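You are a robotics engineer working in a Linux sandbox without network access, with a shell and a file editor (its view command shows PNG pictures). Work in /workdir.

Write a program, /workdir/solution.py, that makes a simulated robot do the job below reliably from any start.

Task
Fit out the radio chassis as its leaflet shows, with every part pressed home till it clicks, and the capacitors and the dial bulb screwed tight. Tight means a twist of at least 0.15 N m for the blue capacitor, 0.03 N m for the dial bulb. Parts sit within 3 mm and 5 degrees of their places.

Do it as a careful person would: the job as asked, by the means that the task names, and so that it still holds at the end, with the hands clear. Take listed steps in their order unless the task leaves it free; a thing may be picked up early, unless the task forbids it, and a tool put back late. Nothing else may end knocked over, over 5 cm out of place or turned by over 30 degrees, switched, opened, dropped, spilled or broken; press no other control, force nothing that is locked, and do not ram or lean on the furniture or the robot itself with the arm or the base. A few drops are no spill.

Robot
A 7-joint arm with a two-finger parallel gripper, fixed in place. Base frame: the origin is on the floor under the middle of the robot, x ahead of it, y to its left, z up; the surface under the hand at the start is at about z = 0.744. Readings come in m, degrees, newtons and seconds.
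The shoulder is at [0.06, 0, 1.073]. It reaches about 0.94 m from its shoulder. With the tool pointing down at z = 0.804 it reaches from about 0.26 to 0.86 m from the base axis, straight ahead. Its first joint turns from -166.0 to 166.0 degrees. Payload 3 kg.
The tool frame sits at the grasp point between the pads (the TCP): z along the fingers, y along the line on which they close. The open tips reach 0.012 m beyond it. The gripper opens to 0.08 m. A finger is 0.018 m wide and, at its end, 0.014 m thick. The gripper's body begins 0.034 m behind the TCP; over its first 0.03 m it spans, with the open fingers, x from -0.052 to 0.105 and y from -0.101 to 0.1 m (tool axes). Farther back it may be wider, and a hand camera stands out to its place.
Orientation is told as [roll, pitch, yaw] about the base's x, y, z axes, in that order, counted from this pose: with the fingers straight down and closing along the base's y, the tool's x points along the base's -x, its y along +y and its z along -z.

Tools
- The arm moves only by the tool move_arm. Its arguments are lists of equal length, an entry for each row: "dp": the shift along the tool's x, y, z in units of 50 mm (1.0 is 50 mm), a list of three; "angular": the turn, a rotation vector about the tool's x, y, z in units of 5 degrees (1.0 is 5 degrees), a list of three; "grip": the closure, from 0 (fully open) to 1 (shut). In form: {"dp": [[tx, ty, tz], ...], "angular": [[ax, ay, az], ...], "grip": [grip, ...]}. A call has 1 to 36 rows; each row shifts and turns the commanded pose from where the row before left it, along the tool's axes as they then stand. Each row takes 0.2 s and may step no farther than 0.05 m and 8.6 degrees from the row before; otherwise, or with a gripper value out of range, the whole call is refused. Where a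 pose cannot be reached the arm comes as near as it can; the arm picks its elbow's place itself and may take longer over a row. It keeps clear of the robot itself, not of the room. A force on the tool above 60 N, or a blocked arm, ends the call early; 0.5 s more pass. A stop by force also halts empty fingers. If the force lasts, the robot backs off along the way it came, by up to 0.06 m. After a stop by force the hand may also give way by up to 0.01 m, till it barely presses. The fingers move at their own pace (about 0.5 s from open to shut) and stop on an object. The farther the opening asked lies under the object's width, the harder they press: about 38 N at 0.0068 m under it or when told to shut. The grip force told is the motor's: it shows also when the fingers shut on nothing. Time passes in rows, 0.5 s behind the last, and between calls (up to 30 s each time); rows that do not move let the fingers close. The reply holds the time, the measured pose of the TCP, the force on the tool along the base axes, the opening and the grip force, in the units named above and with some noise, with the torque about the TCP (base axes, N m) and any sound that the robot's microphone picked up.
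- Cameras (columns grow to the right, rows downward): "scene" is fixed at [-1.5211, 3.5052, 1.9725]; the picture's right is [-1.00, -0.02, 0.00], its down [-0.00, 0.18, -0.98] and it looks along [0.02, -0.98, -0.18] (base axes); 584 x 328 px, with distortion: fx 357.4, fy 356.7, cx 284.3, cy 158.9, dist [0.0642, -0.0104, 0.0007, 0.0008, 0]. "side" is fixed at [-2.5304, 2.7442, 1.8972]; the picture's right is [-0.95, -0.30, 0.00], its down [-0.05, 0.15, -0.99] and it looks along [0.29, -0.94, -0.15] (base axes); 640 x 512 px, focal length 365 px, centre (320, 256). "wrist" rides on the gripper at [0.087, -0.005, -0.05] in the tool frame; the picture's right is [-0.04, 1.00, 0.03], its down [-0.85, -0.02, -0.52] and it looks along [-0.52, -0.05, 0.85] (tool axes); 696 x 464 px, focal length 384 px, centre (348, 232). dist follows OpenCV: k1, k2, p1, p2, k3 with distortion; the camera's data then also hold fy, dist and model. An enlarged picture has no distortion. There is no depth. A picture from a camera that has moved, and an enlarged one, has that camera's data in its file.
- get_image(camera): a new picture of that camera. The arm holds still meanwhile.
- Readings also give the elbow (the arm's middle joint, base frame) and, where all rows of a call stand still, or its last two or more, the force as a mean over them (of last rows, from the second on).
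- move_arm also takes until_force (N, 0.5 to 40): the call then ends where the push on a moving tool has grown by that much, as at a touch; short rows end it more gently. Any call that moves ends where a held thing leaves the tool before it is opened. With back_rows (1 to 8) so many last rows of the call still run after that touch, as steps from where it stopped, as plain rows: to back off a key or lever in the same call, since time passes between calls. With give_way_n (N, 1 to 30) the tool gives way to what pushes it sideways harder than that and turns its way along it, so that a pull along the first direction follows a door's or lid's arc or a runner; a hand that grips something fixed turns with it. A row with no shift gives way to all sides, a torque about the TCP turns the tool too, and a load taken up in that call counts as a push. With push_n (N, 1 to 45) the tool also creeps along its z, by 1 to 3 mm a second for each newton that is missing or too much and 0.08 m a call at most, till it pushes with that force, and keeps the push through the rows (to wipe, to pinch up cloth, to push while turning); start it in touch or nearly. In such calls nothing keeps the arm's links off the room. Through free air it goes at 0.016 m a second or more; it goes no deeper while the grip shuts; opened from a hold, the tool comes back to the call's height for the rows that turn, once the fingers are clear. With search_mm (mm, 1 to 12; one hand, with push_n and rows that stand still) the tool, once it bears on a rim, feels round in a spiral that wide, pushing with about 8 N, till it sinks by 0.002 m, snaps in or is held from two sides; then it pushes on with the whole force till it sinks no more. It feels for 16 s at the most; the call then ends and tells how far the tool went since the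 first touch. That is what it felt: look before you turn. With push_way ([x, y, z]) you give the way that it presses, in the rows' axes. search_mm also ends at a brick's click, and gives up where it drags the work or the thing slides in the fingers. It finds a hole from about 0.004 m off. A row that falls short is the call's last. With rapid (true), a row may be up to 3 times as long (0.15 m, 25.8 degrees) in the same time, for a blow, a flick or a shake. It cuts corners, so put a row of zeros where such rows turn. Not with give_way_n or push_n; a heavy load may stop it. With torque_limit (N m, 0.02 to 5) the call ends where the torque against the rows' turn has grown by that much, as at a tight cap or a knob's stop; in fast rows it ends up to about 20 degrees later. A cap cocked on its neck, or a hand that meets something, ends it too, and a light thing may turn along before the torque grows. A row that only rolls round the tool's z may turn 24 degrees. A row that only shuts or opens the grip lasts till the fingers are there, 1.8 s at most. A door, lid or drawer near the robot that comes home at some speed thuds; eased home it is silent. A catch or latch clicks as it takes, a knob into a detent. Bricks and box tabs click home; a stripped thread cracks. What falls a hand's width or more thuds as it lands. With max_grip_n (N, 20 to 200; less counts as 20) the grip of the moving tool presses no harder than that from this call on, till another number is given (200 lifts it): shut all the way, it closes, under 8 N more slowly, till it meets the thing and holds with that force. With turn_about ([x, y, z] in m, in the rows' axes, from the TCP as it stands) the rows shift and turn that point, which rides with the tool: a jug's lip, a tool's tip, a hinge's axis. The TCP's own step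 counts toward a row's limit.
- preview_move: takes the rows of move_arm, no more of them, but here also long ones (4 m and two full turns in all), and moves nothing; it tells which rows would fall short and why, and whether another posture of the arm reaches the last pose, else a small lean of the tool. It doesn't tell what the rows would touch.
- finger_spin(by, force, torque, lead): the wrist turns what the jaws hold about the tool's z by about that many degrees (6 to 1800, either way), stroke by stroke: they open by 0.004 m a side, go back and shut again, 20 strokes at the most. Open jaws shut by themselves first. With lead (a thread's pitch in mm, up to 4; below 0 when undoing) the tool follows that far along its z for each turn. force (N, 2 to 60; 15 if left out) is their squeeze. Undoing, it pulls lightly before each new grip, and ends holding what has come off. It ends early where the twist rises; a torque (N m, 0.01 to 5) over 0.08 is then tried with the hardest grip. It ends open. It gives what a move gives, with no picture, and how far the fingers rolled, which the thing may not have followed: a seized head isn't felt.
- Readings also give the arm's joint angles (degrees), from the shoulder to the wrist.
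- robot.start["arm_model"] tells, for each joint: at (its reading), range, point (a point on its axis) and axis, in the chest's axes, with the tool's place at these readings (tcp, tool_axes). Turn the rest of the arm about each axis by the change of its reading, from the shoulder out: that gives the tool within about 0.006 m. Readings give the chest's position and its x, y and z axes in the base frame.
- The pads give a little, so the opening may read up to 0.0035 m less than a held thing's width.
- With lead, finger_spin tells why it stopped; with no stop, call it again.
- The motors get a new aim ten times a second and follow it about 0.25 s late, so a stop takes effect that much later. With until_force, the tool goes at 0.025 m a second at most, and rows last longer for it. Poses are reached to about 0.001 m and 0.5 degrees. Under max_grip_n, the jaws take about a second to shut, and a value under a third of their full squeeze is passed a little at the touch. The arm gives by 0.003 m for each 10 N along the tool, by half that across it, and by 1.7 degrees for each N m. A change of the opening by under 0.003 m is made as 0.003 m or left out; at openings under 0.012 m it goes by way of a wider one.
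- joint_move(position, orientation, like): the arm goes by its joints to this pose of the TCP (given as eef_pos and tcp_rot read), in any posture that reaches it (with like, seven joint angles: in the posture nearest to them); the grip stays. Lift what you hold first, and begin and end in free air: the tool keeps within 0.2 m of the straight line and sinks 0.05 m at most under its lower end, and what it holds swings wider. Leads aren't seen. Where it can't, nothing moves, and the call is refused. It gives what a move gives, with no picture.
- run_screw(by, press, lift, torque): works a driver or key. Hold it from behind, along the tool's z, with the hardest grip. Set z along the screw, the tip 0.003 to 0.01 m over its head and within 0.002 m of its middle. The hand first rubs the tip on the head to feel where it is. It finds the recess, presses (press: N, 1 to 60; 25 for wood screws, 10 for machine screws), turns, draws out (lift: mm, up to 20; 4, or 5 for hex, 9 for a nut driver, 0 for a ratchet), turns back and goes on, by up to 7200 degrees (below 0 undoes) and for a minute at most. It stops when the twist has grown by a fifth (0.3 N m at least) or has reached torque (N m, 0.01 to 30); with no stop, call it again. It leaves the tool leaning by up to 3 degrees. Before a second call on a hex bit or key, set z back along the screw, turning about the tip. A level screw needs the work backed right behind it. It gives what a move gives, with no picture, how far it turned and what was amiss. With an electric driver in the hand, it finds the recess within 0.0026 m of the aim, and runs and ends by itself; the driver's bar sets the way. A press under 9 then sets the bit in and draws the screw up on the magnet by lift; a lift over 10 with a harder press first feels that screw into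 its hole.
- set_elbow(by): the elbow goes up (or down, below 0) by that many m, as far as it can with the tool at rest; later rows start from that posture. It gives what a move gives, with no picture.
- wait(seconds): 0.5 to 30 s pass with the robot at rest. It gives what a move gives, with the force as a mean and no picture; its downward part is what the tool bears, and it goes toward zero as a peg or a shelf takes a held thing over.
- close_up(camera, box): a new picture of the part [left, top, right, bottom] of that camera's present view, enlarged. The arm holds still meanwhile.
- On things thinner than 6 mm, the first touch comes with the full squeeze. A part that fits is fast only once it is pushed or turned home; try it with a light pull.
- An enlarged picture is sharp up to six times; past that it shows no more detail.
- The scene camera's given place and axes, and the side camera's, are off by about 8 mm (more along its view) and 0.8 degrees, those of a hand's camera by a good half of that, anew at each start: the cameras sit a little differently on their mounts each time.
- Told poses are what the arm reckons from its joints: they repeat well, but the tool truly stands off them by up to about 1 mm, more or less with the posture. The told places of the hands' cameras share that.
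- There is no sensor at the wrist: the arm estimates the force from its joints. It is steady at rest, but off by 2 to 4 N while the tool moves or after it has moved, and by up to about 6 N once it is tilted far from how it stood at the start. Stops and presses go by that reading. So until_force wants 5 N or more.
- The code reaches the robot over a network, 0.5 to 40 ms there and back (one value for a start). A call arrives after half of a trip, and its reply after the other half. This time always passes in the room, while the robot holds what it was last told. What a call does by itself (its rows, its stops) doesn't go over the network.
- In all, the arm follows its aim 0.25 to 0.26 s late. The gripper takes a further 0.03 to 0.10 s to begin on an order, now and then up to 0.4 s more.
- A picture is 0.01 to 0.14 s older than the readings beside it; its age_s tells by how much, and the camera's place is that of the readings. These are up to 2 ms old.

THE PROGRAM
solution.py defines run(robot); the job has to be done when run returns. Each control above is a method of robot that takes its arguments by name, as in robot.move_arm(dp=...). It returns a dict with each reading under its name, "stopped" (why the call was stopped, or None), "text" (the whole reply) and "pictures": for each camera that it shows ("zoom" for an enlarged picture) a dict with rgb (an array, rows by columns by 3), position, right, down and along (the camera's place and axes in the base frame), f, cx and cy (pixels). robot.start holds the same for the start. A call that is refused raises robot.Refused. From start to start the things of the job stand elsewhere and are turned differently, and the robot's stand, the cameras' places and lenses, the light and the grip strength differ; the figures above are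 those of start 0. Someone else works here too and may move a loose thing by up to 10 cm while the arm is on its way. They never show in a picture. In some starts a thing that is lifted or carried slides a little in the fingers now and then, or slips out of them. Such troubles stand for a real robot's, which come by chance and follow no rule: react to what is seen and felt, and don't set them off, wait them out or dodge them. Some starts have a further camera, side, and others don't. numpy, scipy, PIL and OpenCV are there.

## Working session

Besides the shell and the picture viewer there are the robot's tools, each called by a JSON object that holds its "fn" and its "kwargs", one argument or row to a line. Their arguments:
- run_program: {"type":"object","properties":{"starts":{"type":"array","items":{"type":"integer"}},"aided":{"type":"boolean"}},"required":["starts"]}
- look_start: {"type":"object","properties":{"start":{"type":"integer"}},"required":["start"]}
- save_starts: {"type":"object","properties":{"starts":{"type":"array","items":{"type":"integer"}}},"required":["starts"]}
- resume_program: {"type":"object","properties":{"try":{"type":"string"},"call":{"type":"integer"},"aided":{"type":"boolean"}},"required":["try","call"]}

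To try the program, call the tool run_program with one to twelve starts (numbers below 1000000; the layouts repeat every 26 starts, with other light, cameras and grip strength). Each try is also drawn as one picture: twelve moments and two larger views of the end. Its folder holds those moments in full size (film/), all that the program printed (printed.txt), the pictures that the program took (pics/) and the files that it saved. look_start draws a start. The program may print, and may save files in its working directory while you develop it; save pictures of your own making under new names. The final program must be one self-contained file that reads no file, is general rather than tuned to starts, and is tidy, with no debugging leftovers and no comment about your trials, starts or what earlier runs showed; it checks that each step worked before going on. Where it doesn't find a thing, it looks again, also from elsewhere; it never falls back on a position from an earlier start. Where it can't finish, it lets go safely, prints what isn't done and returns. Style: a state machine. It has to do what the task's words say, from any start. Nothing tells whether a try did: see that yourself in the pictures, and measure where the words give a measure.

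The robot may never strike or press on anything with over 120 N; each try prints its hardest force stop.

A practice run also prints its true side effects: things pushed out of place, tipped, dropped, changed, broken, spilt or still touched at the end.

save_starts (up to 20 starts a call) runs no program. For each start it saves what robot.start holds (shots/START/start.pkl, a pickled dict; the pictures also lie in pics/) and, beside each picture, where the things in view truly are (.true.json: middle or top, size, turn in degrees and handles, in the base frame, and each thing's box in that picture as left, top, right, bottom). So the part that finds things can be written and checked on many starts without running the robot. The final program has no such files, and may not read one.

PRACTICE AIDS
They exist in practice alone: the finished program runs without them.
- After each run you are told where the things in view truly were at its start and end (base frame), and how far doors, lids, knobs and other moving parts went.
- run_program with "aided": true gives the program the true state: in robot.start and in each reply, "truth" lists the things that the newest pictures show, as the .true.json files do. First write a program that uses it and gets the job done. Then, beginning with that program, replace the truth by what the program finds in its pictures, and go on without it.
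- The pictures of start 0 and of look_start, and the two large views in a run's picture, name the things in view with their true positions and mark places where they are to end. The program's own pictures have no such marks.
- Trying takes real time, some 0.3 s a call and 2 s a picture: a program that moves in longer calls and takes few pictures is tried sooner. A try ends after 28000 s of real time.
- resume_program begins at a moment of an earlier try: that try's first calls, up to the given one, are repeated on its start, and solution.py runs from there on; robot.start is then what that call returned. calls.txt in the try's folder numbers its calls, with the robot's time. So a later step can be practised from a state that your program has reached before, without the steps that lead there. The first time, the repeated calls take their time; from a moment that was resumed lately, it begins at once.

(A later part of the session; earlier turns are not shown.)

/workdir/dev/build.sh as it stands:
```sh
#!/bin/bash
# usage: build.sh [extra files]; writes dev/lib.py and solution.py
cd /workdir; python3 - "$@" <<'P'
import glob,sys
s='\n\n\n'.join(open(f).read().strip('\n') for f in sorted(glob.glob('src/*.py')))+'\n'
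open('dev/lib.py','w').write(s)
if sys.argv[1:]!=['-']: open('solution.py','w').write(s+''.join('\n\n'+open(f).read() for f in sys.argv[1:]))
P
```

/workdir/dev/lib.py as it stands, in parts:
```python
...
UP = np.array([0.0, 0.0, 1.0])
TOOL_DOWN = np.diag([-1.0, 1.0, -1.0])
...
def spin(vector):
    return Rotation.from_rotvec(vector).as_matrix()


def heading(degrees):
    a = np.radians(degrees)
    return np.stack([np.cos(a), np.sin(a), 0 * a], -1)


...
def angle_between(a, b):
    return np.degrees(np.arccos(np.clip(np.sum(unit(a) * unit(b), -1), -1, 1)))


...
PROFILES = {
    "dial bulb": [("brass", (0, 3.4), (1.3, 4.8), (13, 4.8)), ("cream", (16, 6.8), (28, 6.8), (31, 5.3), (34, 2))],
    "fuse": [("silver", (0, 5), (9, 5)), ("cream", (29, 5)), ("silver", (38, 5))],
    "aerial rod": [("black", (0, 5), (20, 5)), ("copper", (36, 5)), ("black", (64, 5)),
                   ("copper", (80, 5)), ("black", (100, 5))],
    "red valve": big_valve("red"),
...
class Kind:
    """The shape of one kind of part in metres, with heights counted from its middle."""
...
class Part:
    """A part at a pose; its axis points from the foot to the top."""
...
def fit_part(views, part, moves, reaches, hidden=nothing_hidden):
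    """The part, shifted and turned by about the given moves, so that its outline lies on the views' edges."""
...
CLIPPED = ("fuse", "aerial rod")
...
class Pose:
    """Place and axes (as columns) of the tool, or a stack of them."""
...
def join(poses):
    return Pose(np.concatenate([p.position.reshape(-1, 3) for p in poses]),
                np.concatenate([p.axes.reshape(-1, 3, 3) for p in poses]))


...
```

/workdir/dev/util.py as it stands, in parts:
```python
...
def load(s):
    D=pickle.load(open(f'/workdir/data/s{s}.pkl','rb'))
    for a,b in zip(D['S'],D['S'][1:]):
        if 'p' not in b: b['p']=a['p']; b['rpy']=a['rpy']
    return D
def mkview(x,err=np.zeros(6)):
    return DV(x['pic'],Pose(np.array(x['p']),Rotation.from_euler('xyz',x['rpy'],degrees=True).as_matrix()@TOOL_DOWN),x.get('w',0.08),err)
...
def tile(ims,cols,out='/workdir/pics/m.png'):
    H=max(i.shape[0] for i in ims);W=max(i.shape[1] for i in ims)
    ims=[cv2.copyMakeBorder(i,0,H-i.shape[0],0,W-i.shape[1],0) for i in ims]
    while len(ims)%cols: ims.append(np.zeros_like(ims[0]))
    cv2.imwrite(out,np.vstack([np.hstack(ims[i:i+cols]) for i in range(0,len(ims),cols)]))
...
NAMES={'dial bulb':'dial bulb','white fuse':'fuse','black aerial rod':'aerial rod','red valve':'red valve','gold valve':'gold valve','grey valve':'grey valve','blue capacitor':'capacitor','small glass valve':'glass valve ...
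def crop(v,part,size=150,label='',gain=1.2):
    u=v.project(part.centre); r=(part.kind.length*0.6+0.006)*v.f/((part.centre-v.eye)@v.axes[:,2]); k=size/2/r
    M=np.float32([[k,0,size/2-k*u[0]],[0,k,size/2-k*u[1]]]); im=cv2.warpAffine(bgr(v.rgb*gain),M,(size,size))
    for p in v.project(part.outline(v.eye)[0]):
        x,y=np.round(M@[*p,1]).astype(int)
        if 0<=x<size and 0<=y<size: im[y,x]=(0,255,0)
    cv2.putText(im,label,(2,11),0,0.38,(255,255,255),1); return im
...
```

View /workdir/start0/pics/000_wrist.png

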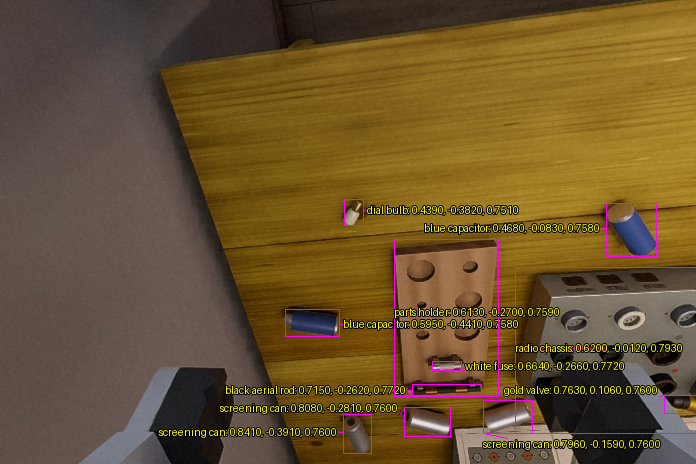

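```bash
cd /workdir && export OMP_NUM_THREADS=1 && dev/build.sh - && time python3 dev/t19.py 3 4 8 10 12 13 14 15 16 17 && time python3 dev/t22.py 3 4 8 10 12 13 14 15 16 17 && cp pics/m.png pics/old.png && python3 dev/t22.py
```

```text
3 1+13s | H1/-0 | H0/-0 | low glass valve 0.29 | low coil 0.34 | bg coil 0.21 | rival dial bulb glass valve 0.68
4 2+13s | H2/0 | H1/0 | MISS screening can 90 0.00 | FALSE screening can 0.26 | low glass valve 0.42 | low glass valve 0.45 | bg fuse 0.36 | rival dial bulb glass valve 0.65
8 1+13s | H1/0 | H1/0 | low grey valve 0.49 | low glass valve 0.51 | bg coil 0.48 | rival dial bulb glass valve 0.66
10 1+14s | H0/0 | H1/0 | low glass valve 0.32 | low glass valve 0.39 | bg screening can 0.31 | rival dial bulb glass valve 0.70
12 1+14s | H2/1 | H1/1 | low glass valve 0.32 | low glass valve 0.33 | bg aerial rod 0.55 | rival dial bulb glass valve 0.82
13 1+15s | H1/-1 | H2/-1 | MISS small glass valve 90 0.21 | MISS dial bulb 90 0.00 | FALSE glass valve 0.24 | FALSE dial bulb 0.26 | low capacitor 0.26 | low glass valve 0.32 | bg aerial rod 0.59 | rival dial bulb fuse 0.61
14 1+11s | H268/72 | H0/-0 | MISS grey valve 0 0.00 | MISS small glass valve 90 0.00 | MISS small glass valve 90 0.00 | MISS small glass valve 90 0.00 | MISS screening can 90 0.00 | MISS screening can 90 0.00 | MISS screening can 0 0.00 | MISS copper coil 90 0.00 | MISS blue capacitor 90 0.00 | MISS blue capacitor 90 0.00 | MISS white fuse 27 0.00 | MISS black aerial rod 9 0.00 | FALSE coil 0.32 | low dial bulb 0.65 | low coil 0.67 | bg coil 0.32 | rival coil red valve 0.36
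15 2+14s | H0/0 | H1/0 | low glass valve 0.50 | low glass valve 0.50 | bg coil 0.40 | rival dial bulb glass valve 0.52
16 1+14s | H2/0 | H1/0 | low glass valve 0.46 | low screening can 0.55 | bg dial bulb 0.29 | rival dial bulb glass valve 0.56
17 1+12s | H2/1 | H0/-0 | low glass valve 0.40 | low glass valve 0.43 | bg coil 0.25 | rival dial bulb glass valve 0.87
4 | dial b u2 c8 l0 t0 r0 (now u2 c8 l0 t0 r0) | grey v u2 c8 l-20 t180 r0 (now u2 c8 l-20 t180 r0) | red va u1 c6 l40 t0 r9 (now u1 c6 l40 t0 r9) | screen u1 c7 l35 t180 r-9 (now u1 c7 l40 t0 r-9) | glass  u2 c9 l-10 t0 r0 (now u2 c9 l-10 t0 r0) | glass  u2 c8 l10 t0 r0 (now u2 c8 l10 t0 r0) | screen u1 c6 l40 t0 r0 (now u1 c6 l40 t0 r0) 3
3 | screen u2 c7 l0 t0 r0 (now u2 c7 l0 t0 r0) | screen NONE (now NONE) | capaci u1 c6 l40 t0 r-9 (now u1 c6 l40 t0 r-9) | dial b NONE (now NONE) | coil u2 c10 l0 t90 r9 (now u2 c10 l0 t90 r9) | glass  NONE (now NONE) 4
10 | screen u2 c16 l0 t180 r18 (now u2 c21 l-10 t180 r18) | screen u2 c9 l-20 t180 r0 (now u2 c9 l-20 t180 r0) | screen u2 c11 l10 t0 r0 (now u2 c7 l0 t180 r0) | coil u2 c10 l-10 t180 r0 (now u2 c10 l10 t0 r0) | coil u2 c9 l0 t270 r0 (now u2 c10 l0 t270 r-9) | gold v u2 c12 l-20 t180 r9 (now u2 c12 l-20 t180 r9) | red va u2 c8 l10 t0 r0 (now NONE) | glass  u2 c9 l-20 t0 r0 (now u2 c12 l20 t0 r0) | glass  u2 c10 l0 t180 r0 (now u2 c10 l0 t180 r0) 5
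8 | capaci u2 c7 l10 t0 r0 (now u2 c7 l10 t0 r0) | gold v u2 c9 l20 t0 r0 (now u2 c9 l20 t0 r0) | red va u2 c12 l10 t0 r-9 (now u2 c12 l10 t0 r-9) | capaci u2 c9 l-20 t180 r0 (now u2 c9 l10 t0 r0) | dial b u2 c7 l0 t0 r0 (now u2 c7 l0 t0 r0) | screen u2 c8 l10 t0 r0 (now u2 c8 l20 t0 r0) | screen NONE (now u2 c12 l0 t90 r-9) | glass  u2 c18 l-20 t180 r-9 (now u2 c15 l0 t270 r9) | glass  u2 c7 l0 t180 r0 (now u2 c7 l0 t180 r0) | glass  NONE (now NONE) 5
13 | screen u2 c8 l10 t180 r0 (now u1 c2 l45 t0 r0) | coil u2 c11 l20 t0 r-9 (now u2 c11 l20 t0 r-9) | capaci u2 c8 l0 t0 r0 (now u2 c8 l0 t0 r0) | screen u1 c6 l35 t180 r-9 (now u1 c6 l35 t180 r-9) | grey v NONE (now NONE) | coil u2 c10 l0 t0 r-9 (now u2 c10 l0 t0 r-9) | gold v u1 c8 l45 t0 r0 (now u1 c8 l45 t0 r0) | glass  u2 c8 l0 t180 r0 (now u2 c8 l0 t180 r0) | glass  u2 c7 l0 t0 r0 (now u2 c7 l0 t0 r0) | dial b NONE (now NONE) 4
12 | grey v NONE (now NONE) | dial b NONE (now NONE) | gold v u2 c8 l-10 t0 r0 (now u2 c8 l-10 t0 r0) | screen NONE (now u2 c12 l-35 t180 r-9) | coil u2 c10 l0 t270 r18 (now u2 c10 l0 t270 r18) | red va u2 c10 l10 t0 r0 (now u2 c10 l10 t0 r0) | capaci u2 c14 l0 t270 r27 (now u2 c14 l0 t270 r18) | screen u2 c9 l20 t0 r0 (now u1 c2 l45 t0 r0) | glass  u2 c14 l20 t0 r0 (now u2 c14 l20 t0 r0) 6
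14 | gold v u2 c9 l-10 t180 r0 (now u2 c9 l-10 t180 r0) | dial b u2 c14 l0 t90 r9 (now u2 c14 l0 t90 r9) | coil u2 c11 l0 t90 r18 (now u2 c11 l0 t90 r18) 2
15 | screen u2 c9 l20 t0 r0 (now u2 c10 l10 t0 r0) | grey v u2 c9 l-10 t180 r0 (now u2 c9 l-10 t180 r0) | screen u2 c11 l0 t90 r36 (now u2 c12 l-10 t0 r9) | coil u2 c8 l0 t0 r0 (now u2 c8 l0 t0 r0) | screen u2 c11 l0 t270 r18 (now u2 c11 l0 t270 r18) | dial b u2 c7 l0 t0 r0 (now u2 c7 l0 t0 r0) | coil u2 c8 l10 t0 r0 (now u2 c8 l10 t0 r0) | capaci u2 c11 l-20 t180 r9 (now u2 c11 l-20 t180 r9) | glass  u2 c12 l0 t270 r9 (now u2 c12 l0 t270 r9) | glass  u2 c8 l0 t180 r0 (now u2 c8 l0 t180 r0) | glass  u2 c9 l0 t270 r0 (now u2 c9 l0 t270 r0) 5
16 | grey v u1 c6 l35 t180 r9 (now u1 c7 l40 t0 r9) | screen NONE (now NONE) | capaci u2 c8 l-10 t180 r0 (now u2 c8 l-10 t180 r0) | gold v NONE (now NONE) | coil u2 c10 l0 t270 r-36 (now NONE) | glass  u2 c12 l10 t0 r9 (now u2 c12 l10 t0 r9) | coil u2 c8 l10 t0 r0 (now u2 c8 l10 t0 r0) | screen u2 c7 l0 t0 r0 (now u2 c7 l0 t0 r0) | glass  NONE (now NONE) | glass  u2 c7 l-10 t180 r0 (now u2 c7 l-10 t180 r0) 5
17 | coil u2 c9 l20 t0 r0 (now u2 c8 l-10 t180 r0) | grey v u1 c6 l45 t0 r9 (now u1 c6 l45 t0 r9) | dial b u2 c8 l-20 t180 r0 (now u2 c8 l-20 t180 r0) | capaci u2 c8 l10 t0 r0 (now u2 c8 l10 t0 r0) | coil u2 c10 l0 t270 r-36 (now u2 c10 l0 t270 r-36) | red va NONE (now NONE) | screen u2 c8 l-35 t180 r0 (now u2 c8 l-35 t180 r0) | screen u2 c8 l0 t180 r0 (now u2 c8 l-10 t180 r0) | glass  u2 c9 l-35 t180 r0 (now u2 c9 l-35 t180 r0) 4
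100 | screen u2 c10 l0 t90 r0 (now u2 c10 l0 t90 r0) | screen u1 c8 l35 t180 r9 (now u1 c8 l35 t180 r9) | gold v NONE (now NONE) | grey v NONE (now NONE) | coil u2 c10 l20 t0 r0 (now u2 c10 l-10 t180 r0) | red va u1 c8 l35 t180 r9 (now u1 c8 l35 t180 r9) | glass  u2 c8 l-10 t0 r0 (now u2 c8 l-10 t0 r0) | glass  u2 c8 l20 t0 r0 (now u2 c8 l20 t0 r0) 4
101 | grey v u2 c17 l10 t0 r-18 (now u2 c17 l10 t0 r-18) | capaci u2 c9 l20 t0 r0 (now u2 c9 l20 t0 r0) | gold v NONE (now NONE) | dial b u2 c8 l20 t0 r0 (now u2 c8 l20 t0 r0) | red va NONE (now NONE) | glass  u2 c10 l0 t270 r-9 (now u2 c10 l0 t270 r-9) | glass  u2 c10 l-20 t180 r0 (now u2 c10 l-20 t180 r0) | glass  u2 c9 l-10 t0 r0 (now u2 c9 l-10 t180 r0) 5
102 | capaci u2 c7 l0 t0 r0 (now u2 c7 l0 t0 r0) | screen u2 c12 l0 t270 r18 (now u2 c12 l0 t270 r18) | screen NONE (now NONE) | red va u2 c9 l10 t0 r0 (now u2 c9 l10 t0 r0) | coil u2 c8 l-10 t0 r0 (now u2 c11 l0 t270 r-27) | capaci u2 c11 l0 t90 r36 (now u2 c11 l0 t90 r36) | glass  NONE (now NONE) | glass  u2 c13 l0 t180 r9 (now NONE) 5
105 | screen u2 c12 l0 t90 r-18 (now u2 c12 l0 t270 r-18) | dial b u2 c9 l0 t180 r0 (now u2 c9 l0 t180 r0) | capaci NONE (now NONE) | coil u2 c8 l0 t0 r0 (now u2 c8 l0 t180 r0) | coil u2 c17 l20 t0 r-9 (now u2 c17 l20 t0 r-9) | screen u2 c8 l20 t0 r0 (now u2 c8 l20 t0 r0) | glass  u2 c11 l0 t270 r0 (now u2 c11 l0 t270 r0) | glass  u2 c14 l-20 t0 r9 (now u2 c17 l-20 t180 r9) 5
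106 | grey v NONE (now NONE) | gold v NONE (now NONE) | coil u2 c8 l10 t0 r0 (now u2 c8 l10 t0 r0) | coil u2 c8 l-20 t180 r0 (now u2 c8 l-20 t180 r0) | screen u2 c8 l-10 t180 r0 (now u2 c8 l-20 t180 r0) | capaci u2 c10 l0 t0 r0 (now u2 c10 l0 t0 r0) | screen u2 c8 l20 t0 r0 (now u1 c6 l40 t0 r0) | glass  u2 c11 l20 t0 r0 (now u2 c11 l20 t0 r0) | glass  u2 c9 l-10 t180 r0 (now u2 c9 l-10 t180 r0) 5
107 | screen u2 c10 l0 t270 r18 (now u2 c10 l0 t90 r18) | grey v NONE (now NONE) | capaci u2 c13 l20 t180 r-9 (now u2 c13 l20 t180 r-9) | coil u2 c8 l0 t0 r0 (now u2 c8 l0 t0 r0) | gold v u2 c9 l-20 t0 r0 (now u2 c9 l-20 t0 r0) | capaci u2 c8 l-10 t180 r0 (now u2 c8 l-10 t180 r0) | screen u2 c8 l0 t0 r0 (now u2 c8 l0 t0 r0) | dial b u2 c16 l0 t270 r-9 (now u2 c16 l0 t270 r-9) | glass  u2 c8 l0 t0 r0 (now u2 c8 l0 t0 r0) | glass  u2 c8 l0 t0 r0 (now u2 c8 l0 t0 r0) | glass  u2 c11 l35 t0 r0 (now u2 c15 l20 t0 r0) 6
109 | screen u2 c8 l0 t0 r0 (now u2 c8 l0 t0 r0) | gold v NONE (now NONE) | screen u2 c10 l0 t270 r18 (now u2 c10 l0 t270 r18) | red va u2 c10 l-10 t180 r9 (now u2 c10 l-10 t180 r9) | coil u2 c12 l0 t90 r9 (now u2 c10 l0 t90 r9) | dial b u2 c7 l0 t0 r0 (now u2 c7 l0 t0 r0) | capaci u2 c9 l-20 t180 r0 (now u2 c9 l-20 t180 r0) | glass  u2 c12 l-20 t180 r0 (now u2 c12 l-20 t180 r0) | glass  u2 c9 l-20 t180 r0 (now u2 c9 l-20 t180 r0) 4
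111 | capaci u2 c8 l-10 t0 r0 (now u2 c8 l-10 t0 r0) | grey v u2 c10 l-10 t0 r9 (now u2 c10 l-10 t0 r9) | coil NONE (now NONE) | dial b u2 c10 l-10 t180 r0 (now u2 c10 l-10 t180 r0) | gold v NONE (now NONE) | red va u2 c11 l-20 t180 r9 (now u2 c11 l-20 t180 r9) | screen u2 c11 l-35 t180 r-9 (now u1 c8 l40 t0 r-9) | capaci NONE (now NONE) | screen u2 c12 l0 t90 r9 (now u1 c7 l40 t0 r-9) | glass  u2 c13 l10 t0 r0 (now u2 c13 l10 t0 r0) | glass  u2 c11 l0 t180 r0 (now u2 c11 l0 t180 r0) | glass  NONE (now u2 c13 l-20 t180 r0) 7
119 | capaci u2 c11 l-35 t180 r0 (now u2 c11 l-35 t180 r0) | screen u2 c8 l-20 t180 r0 (now u2 c8 l-20 t180 r0) | coil u2 c8 l10 t0 r0 (now u2 c8 l10 t0 r0) | screen u2 c8 l10 t0 r0 (now u2 c8 l10 t0 r0) | dial b NONE (now NONE) | screen u2 c9 l-20 t180 r0 (now u2 c9 l-20 t180 r0) | capaci NONE (now NONE) | glass  u2 c12 l0 t270 r0 (now u2 c11 l0 t270 r0) | glass  u2 c8 l10 t0 r0 (now u2 c8 l10 t0 r0) 6
real	1m22.534s
user	2m28.869s
sys	0m1.287s

real	0m32.878s
user	0m56.718s
sys	0m0.663s
```

View /workdir/pics/m.png

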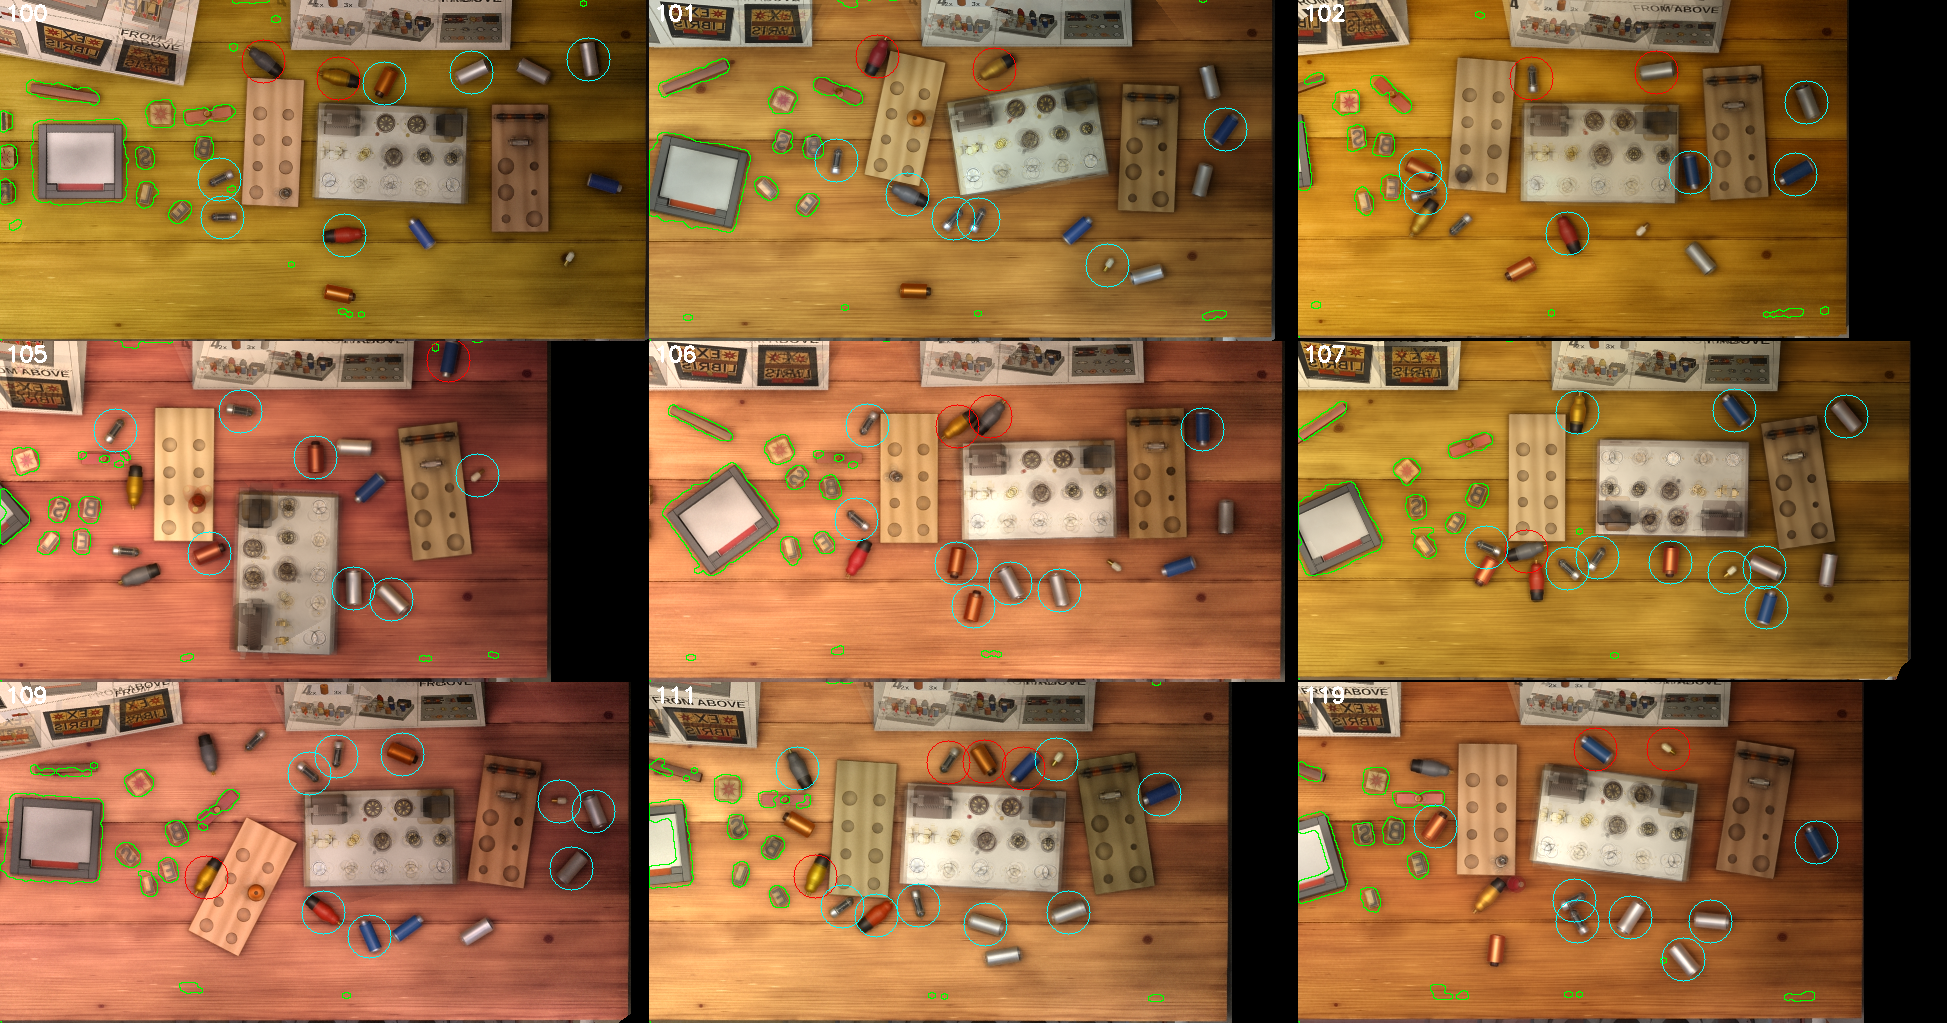

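```bash
cd /workdir && export OMP_NUM_THREADS=1 && python3 - <<'E'
import pickle,numpy as np
for f in ('a','b','c52'):
    D=pickle.load(open(f'data/hand/{f}.pkl','rb'))
    print(f,type(D),len(D))
    S=D if isinstance(D,list) else D['S']
    for x in S[:40]:
        print('  ',{k:(v if k in('tag','name','w') else type(v).__name__) for k,v in x.items()} if x is S[0] else (x.get('tag'),x.get('w')),end='')
    print()
E
cat dev/ph.py | head -120; cat dev/p5.py
```

```text
a <class 'list'> 18
   {'tag': 'hover', 'pic': 'dict', 'p': 'list', 'rpy': 'list', 'w': 0.0182, 'truth': 'list'}   ('in', 0.0182)   ('left', 0.0373)   ('held', 0.0296)   ('left', 0.0486)   ('held', 0.0301)   ('over', 0.0301)   ('stood', 0.0491)   ('top', 0.0491)   ('hover', 0.0298)   ('in', 0.0298)   ('left', 0.0488)   ('held', 0.0293)   ('left', 0.0493)   ('held', 0.0294)   ('over', 0.0294)   ('stood', 0.0494)   ('top', 0.0494)
b <class 'list'> 17
   {'tag': 'held', 'pic': 'dict', 'p': 'list', 'rpy': 'list', 'w': 0.0254, 'truth': 'list'}   ('over', 0.0254)   ('stood', 0.0445)   ('top', 0.0445)   ('hover', 0.0262)   ('in', 0.0262)   ('spun', 0.0413)   ('spun', 0.0413)   ('spun', 0.0413)   ('left', 0.0443)   ('held', 0.0298)   ('over', 0.0298)   ('stood', 0.0478)   ('top', 0.0478)   ('hover', 0.0301)   ('in', 0.0301)   ('left', 0.0482)
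c52 <class 'list'> 33
   {'tag': 'held', 'pic': 'dict', 'p': 'list', 'rpy': 'list', 'w': 0.0078, 'truth': 'list'}   ('hover', 0.0078)   ('in', 0.0078)   ('pressed', 0.0)   ('held', 0.008)   ('hover', 0.008)   ('in', 0.008)   ('pressed', 0.0)   ('held', 0.0112)   ('over', 0.0112)   ('stood', 0.0302)   ('top', 0.0302)   ('spun', 0.0199)   ('spun', 0.0207)   ('spun', 0.0199)   ('left', 0.03)   ('hover', 0.0181)   ('in', 0.0181)   ('left', 0.037)   ('held', 0.0289)   ('over', 0.0289)   ('stood', 0.0488)   ('top', 0.0488)   ('hover', 0.03)   ('in', 0.03)   ('left', 0.049)   ('held', 0.0289)   ('over', 0.0289)   ('stood', 0.0488)   ('top', 0.0488)   ('hover', 0.0241)   ('in', 0.0241)   ('left', 0.0492)
SC=0.9405; ZT=0.7443; CO=np.array([0.6201,-0.0120,0.7443]); CY=-87.45
def cw(x,y,z): return CO+Rz(CY)@np.array([x,y,z])*SC*1e-3
def hd(a): return np.array([np.cos(np.radians(a)),np.sin(np.radians(a)),0])
UPV=np.array([0,0,1.]); LOG=[]
np.set_printoptions(suppress=True)
def say(tag,d,full=False):
    t=d['text']
    extra=[l for l in t.split('\n') if not any(l.startswith(k) for k in('clock','eef_pos','tcp_rot','ft_force','wrist_torque','grip_width','finger_force','joint angles',"elbow","chest","joints allow"))]
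    print(tag,np.round(d['eef_pos'],4),np.round(d['tcp_rot'],1),'F',d['ft_force'],'T',d['wrist_torque'],'w',d['grip_width'],d['finger_force'],'|',d['stopped'],'|',' / '.join(extra)[:600])
def pic(a,tag):
    d=a.r.wait(seconds=0.5); g=a.r.get_image(camera='wrist')
    LOG.append(dict(tag=tag,pic=g['pictures']['wrist'],p=d['eef_pos'],rpy=d['tcp_rot'],w=d['grip_width'],truth=g.get('truth')))
    pickle.dump(LOG,open('log.pkl','wb'))
    for t in g.get('truth') or []:
        if np.linalg.norm(np.array(t['centre'])-d['eef_pos'])<0.09 and 'chassis' not in t['name']: print('   ',tag,t['name'],t['centre'],t['tilt'],t['yaw'],t['foot_top_z'])
def gr(w): return float(np.clip(1-w/0.08,0,1))
def pick(a,c,az,L,dia,h,th=45,flip=False,**kw):
    R=Rz(az)@Ry(th)@R0
    if flip: R=R@Rz(180)
    p=np.array(c)+hd(az)*(h-L/2)*SC*1e-3; p[2]=max(p[2],ZT+0.0165); off=p[2]-c[2]
    a.go(a.cp,grip=gr(dia*1e-3+0.016))
    jgo(a,p+0.16*UPV,R); a.go(p+0.02*UPV); say('down',a.go(p,step=0.004,until_force=6))
    say('close',a.go(p,grip=1,**kw)); say('lift',a.go(p+0.16*UPV,step=0.03)); pic(a,'held')
    return off
def stand(a,spot,az,dia,h,off,th=45,h2=None):
    R=Rz(az)@Ry(th-90)@R0; p=np.array(spot)+UPV*h*SC*1e-3-hd(az)*off
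    jgo(a,p+0.12*UPV,R); a.go(p+0.01*UPV); pic(a,'over'); say('set',a.go(p-0.004*UPV,step=0.002,until_force=5))
    say('open',a.go(a.cp,grip=gr(dia*1e-3+0.016))); pic(a,'stood')
    p=np.array(spot)+UPV*(h2 or h)*SC*1e-3
    a.go(p,Rz(az)@R0); pic(a,'top'); say('close',a.go(p,grip=1))
def carry(a,to,yaw,h):
    a.go(a.cp+0.16*UPV,step=0.03)
    p=to+UPV*h*SC*1e-3
    jgo(a,p+0.09*UPV,Rz(yaw)@R0); a.go(p+0.004*UPV); pic(a,'hover')
def leave(a,dia):
    a.go(a.cp,grip=gr(dia*1e-3+0.016)); a.go(a.cp+0.04*UPV); pic(a,'left'); a.go(a.cp+0.1*UPV)
def still(a,n,**kw):
    d=a.take(a.r.move_arm(dp=[[0,0,0]]*n,angular=[[0,0,0]]*n,grip=[a.grip]*n,**kw)); a.cp=a.p.copy(); a.cR=a.R.copy(); return d
def best2(s,p,R,q0):
    b=np.arctan2(p[1],p[0]-0.06)
    Q=np.array([[b,0.4,0,1.9,j5,0.9,j7] for j5 in(-1.2,0,1.2) for j7 in(-3,-1.5,0,1.4)]+[q0])
    q,e=s.solve(np.tile(p,(len(Q),1)),np.tile(R,(len(Q),1,1)),Q)
    u=(2*q-s.lo-s.hi)/(s.hi-s.lo); c=(u**6).sum(1)+0.3*q[:,2]**2+1000*e+0.05*np.abs(q-q0).sum(1)
    i=np.argmin(c); return q[i],c[i]
def jgo(a,p,R):
    if not hasattr(a,'kin'): a.kin=Kin(a.r.start)
    q0=np.radians(a.last['joint angles']); q,c=best2(a.kin,np.array(p,float),R,q0)
    assert c<4,(p,c)
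    n=int(np.ceil(np.abs(q-q0).max()/0.8))
    for i in range(1,n+1):
        qi=q0+(q-q0)*i/n; t,Ri,_,_=a.kin.fk(qi[None]); t,Ri=(t[0],Ri[0]) if i<n else (p,R)
        t0=a.last['clock']
        d=a.take(a.r.joint_move(position=list(map(float,t)),orientation=rpy_of(Ri).tolist(),like=np.degrees(qi).tolist()))
        assert not d['stopped'],d['text']

    a.cp=np.array(p,float); a.cR=R
    return d
_stand=stand
def stand(a,spot,az,dia,h,off,th=45,h2=None):
    q0=np.radians(a.last['joint angles'])
    az=min((120,150,180,210,240,270),key=lambda z:best2(a.kin,np.array(spot)+0.05*UPV,Rz(z)@Ry(th-90)@R0,q0)[1]+best2(a.kin,np.array(spot)+0.05*UPV,Rz(z)@R0,q0)[1]) if az is None else az
    _stand(a,spot,az,dia,h,off,th,h2)
def run(robot):
    a=Arm(robot); print('mount',mount(robot.start)[0]); out=[]
    for t in (0,-45):
        p=np.array([0.40,-0.22,0.82]); jgo(a,p+0.08*UPV,Rz(80)@Ry(t)@R0); a.go(p); a.go(p-0.08*UPV,step=0.0025,until_force=6); out.append(a.p[2]); a.go(p+0.1*UPV)
    print('RES',out[1]-out[0]+0.0129)
```

```bash
cd /workdir && export OMP_NUM_THREADS=1 && cat > dev/t23.py <<'E'
from util import *
cal=pickle.load(open('data/cal.pkl','rb')); c,e=cal[0]; K={n:Kind(n,c.scale) for n in PROFILES}; ims=[]
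rng=np.random.default_rng(0)
for f in ('a','b','c52'):
    for x in pickle.load(open(f'data/hand/{f}.pkl','rb')):
        if x['tag'] not in ('over','hover'): continue
        v=mkview(x,e if f!='c52' else np.zeros(6)); P=Pose(np.array(x['p']),Rotation.from_euler('xyz',x['rpy'],degrees=True).as_matrix()@TOOL_DOWN)
        t=min([t for t in x['truth'] if t['name'] in NAMES],key=lambda t:np.linalg.norm(P.position-t['centre'])); k=K[NAMES[t['name']]]
        p=Part(k,np.array(t['centre']),heading(c.yaw) if k.name in CLIPPED else UP)
        M=np.kron(np.eye(2),P.axes.T)*np.array([.003,.0004,.003,.005,.08,.005])[:,None]
        o=[]
        for i in range(4):
            d=rng.normal(size=6)@M*(i>0); q=fit_part([v],Part(k,p.centre+d[:3],spin(d[3:])@p.axis),M,(0.005,0.002,0.001))
            o.append(f'{((q.centre-p.centre)@P.axes*1000).round(1)} {angle_between(q.axis,p.axis):.1f} {q.score:.2f}')
            if i==0: ims.append(crop(v,q,300,f"{f} {x['tag']} {k.name}"))
        print(f,x['tag'],k.name,t['tilt'],' | '.join(o))
tile(ims,6)
E
python3 dev/t23.py
```

```text
a hover glass valve 0 [-0.9  0.3 -0.2] 0.7 0.70 | [ 1.1  0.2 -2.1] 1.1 0.62 | [-6.2 -0.  -1.9] 4.1 0.52 | [-0.2  0.4 -0.8] 0.4 0.70
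a over screening can 1 [-1.2  0.2  2.1] 0.9 0.73 | [-1.3  0.2  2.3] 0.5 0.74 | [-1.3  0.2  1.9] 2.7 0.71 | [-0.5  0.4  2.4] 6.8 0.53
a hover screening can 1 [-2.   0.3  1.8] 3.1 0.76 | [-2.6  0.4  2.3] 2.7 0.76 | [-3.   0.2  2.8] 2.2 0.75 | [2.5 0.7 1. ] 0.7 0.31
a over red valve 8 [-0.8 -0.   0.1] 0.8 0.30 | [-0.4  0.8 -0.2] 1.8 0.26 | [-1.6  0.   1.4] 0.6 0.30 | [-0.5  0.5 -0.1] 1.5 0.26
b over capacitor 0 [-0.   0.2  0.2] 0.8 0.87 | [-0.1 -0.   0.4] 0.6 0.84 | [-5.4  0.2 -3.5] 1.4 0.54 | [-0.4  0.1  1.1] 2.7 0.78
b hover capacitor 0 [-0.5  0.2 -0.2] 0.6 0.79 | [-0.7  0.2 -0. ] 0.8 0.81 | [-1.6  0.5 -0.3] 4.6 0.73 | [-3.1  0.6  2.4] 3.2 0.77
b over coil 0 [-0.1 -0.5  0.7] 0.1 0.84 | [ 0.1 -0.5  0.3] 0.4 0.85 | [ 0.2 -0.6  0.2] 0.3 0.80 | [-0.7 -0.4  1.9] 1.2 0.80
b hover coil 0 [-0.9  0.3  0. ] 2.0 0.71 | [ 2.2  0.2 -2.1] 8.1 0.59 | [-0.9  0.2  0.4] 3.0 0.68 | [-0.4  0.5  1.1] 6.9 0.81
c52 hover fuse 29 [-0.4 -0.  -0.8] 0.1 0.17 | [-0.4  0.2 -1.4] 7.7 0.16 | [ 3.  -0.2  1.3] 1.8 0.14 | [-1.   0.9 -3.8] 0.5 0.11
c52 hover aerial rod 8 [0.4 0.  1.6] 0.0 0.19 | [-1.6  0.4 -1.4] 4.1 0.13 | [-1.1 -0.4 -1.8] 5.0 0.14 | [-1.5 -0.4 -3.1] 16.4 0.19
c52 over dial bulb 0 [ 2.4 -0.1  2.5] 0.1 0.22 | [-0.7  1.  -1. ] 1.1 0.17 | [ 3.8 -0.3  3.9] 2.9 0.18 | [-4.9  1.  -4.9] 4.7 0.33
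c52 hover glass valve 0 [-1.1 -0.  -2.7] 3.1 0.20 | [ 6.8  0.5 -2.9] 5.7 0.14 | [-1.9 -0.2 -4.5] 1.1 0.21 | [ 0.8 -0.3 -8.8] 0.4 0.22
c52 over screening can 175 [ 1.6 -0.1 -2.3] 2.8 0.12 | [-4.   0.2 -1.6] 9.0 0.18 | [ 5.   0.2 -1.4] 8.4 0.11 | [ 1.1 -0.3 -1.5] 3.0 0.13
c52 hover screening can 179 [-0.3  0.  -0.3] 0.4 0.08 | [-4.7  0.3 -0.8] 7.2 0.15 | [ 5.4 -0.1  3.1] 2.6 0.09 | [ 1.  -0.6  2.1] 1.7 0.05
c52 over red valve 4 [1.6 0.1 1.9] 2.8 0.18 | [ 6.2  0.  -0.3] 1.2 0.11 | [ 8.5  0.1 -3.7] 1.9 0.16 | [ 7.8 -0.2  0.1] 4.6 0.21
c52 hover red valve 0 [ 0.1 -0.1 -0.3] 0.7 0.16 | [ 0.8 -0.3 -2.1] 3.3 0.19 | [ 2.4  0.5 -3.6] 5.7 0.17 | [-0.1  0.4 -3.9] 6.0 0.14
```

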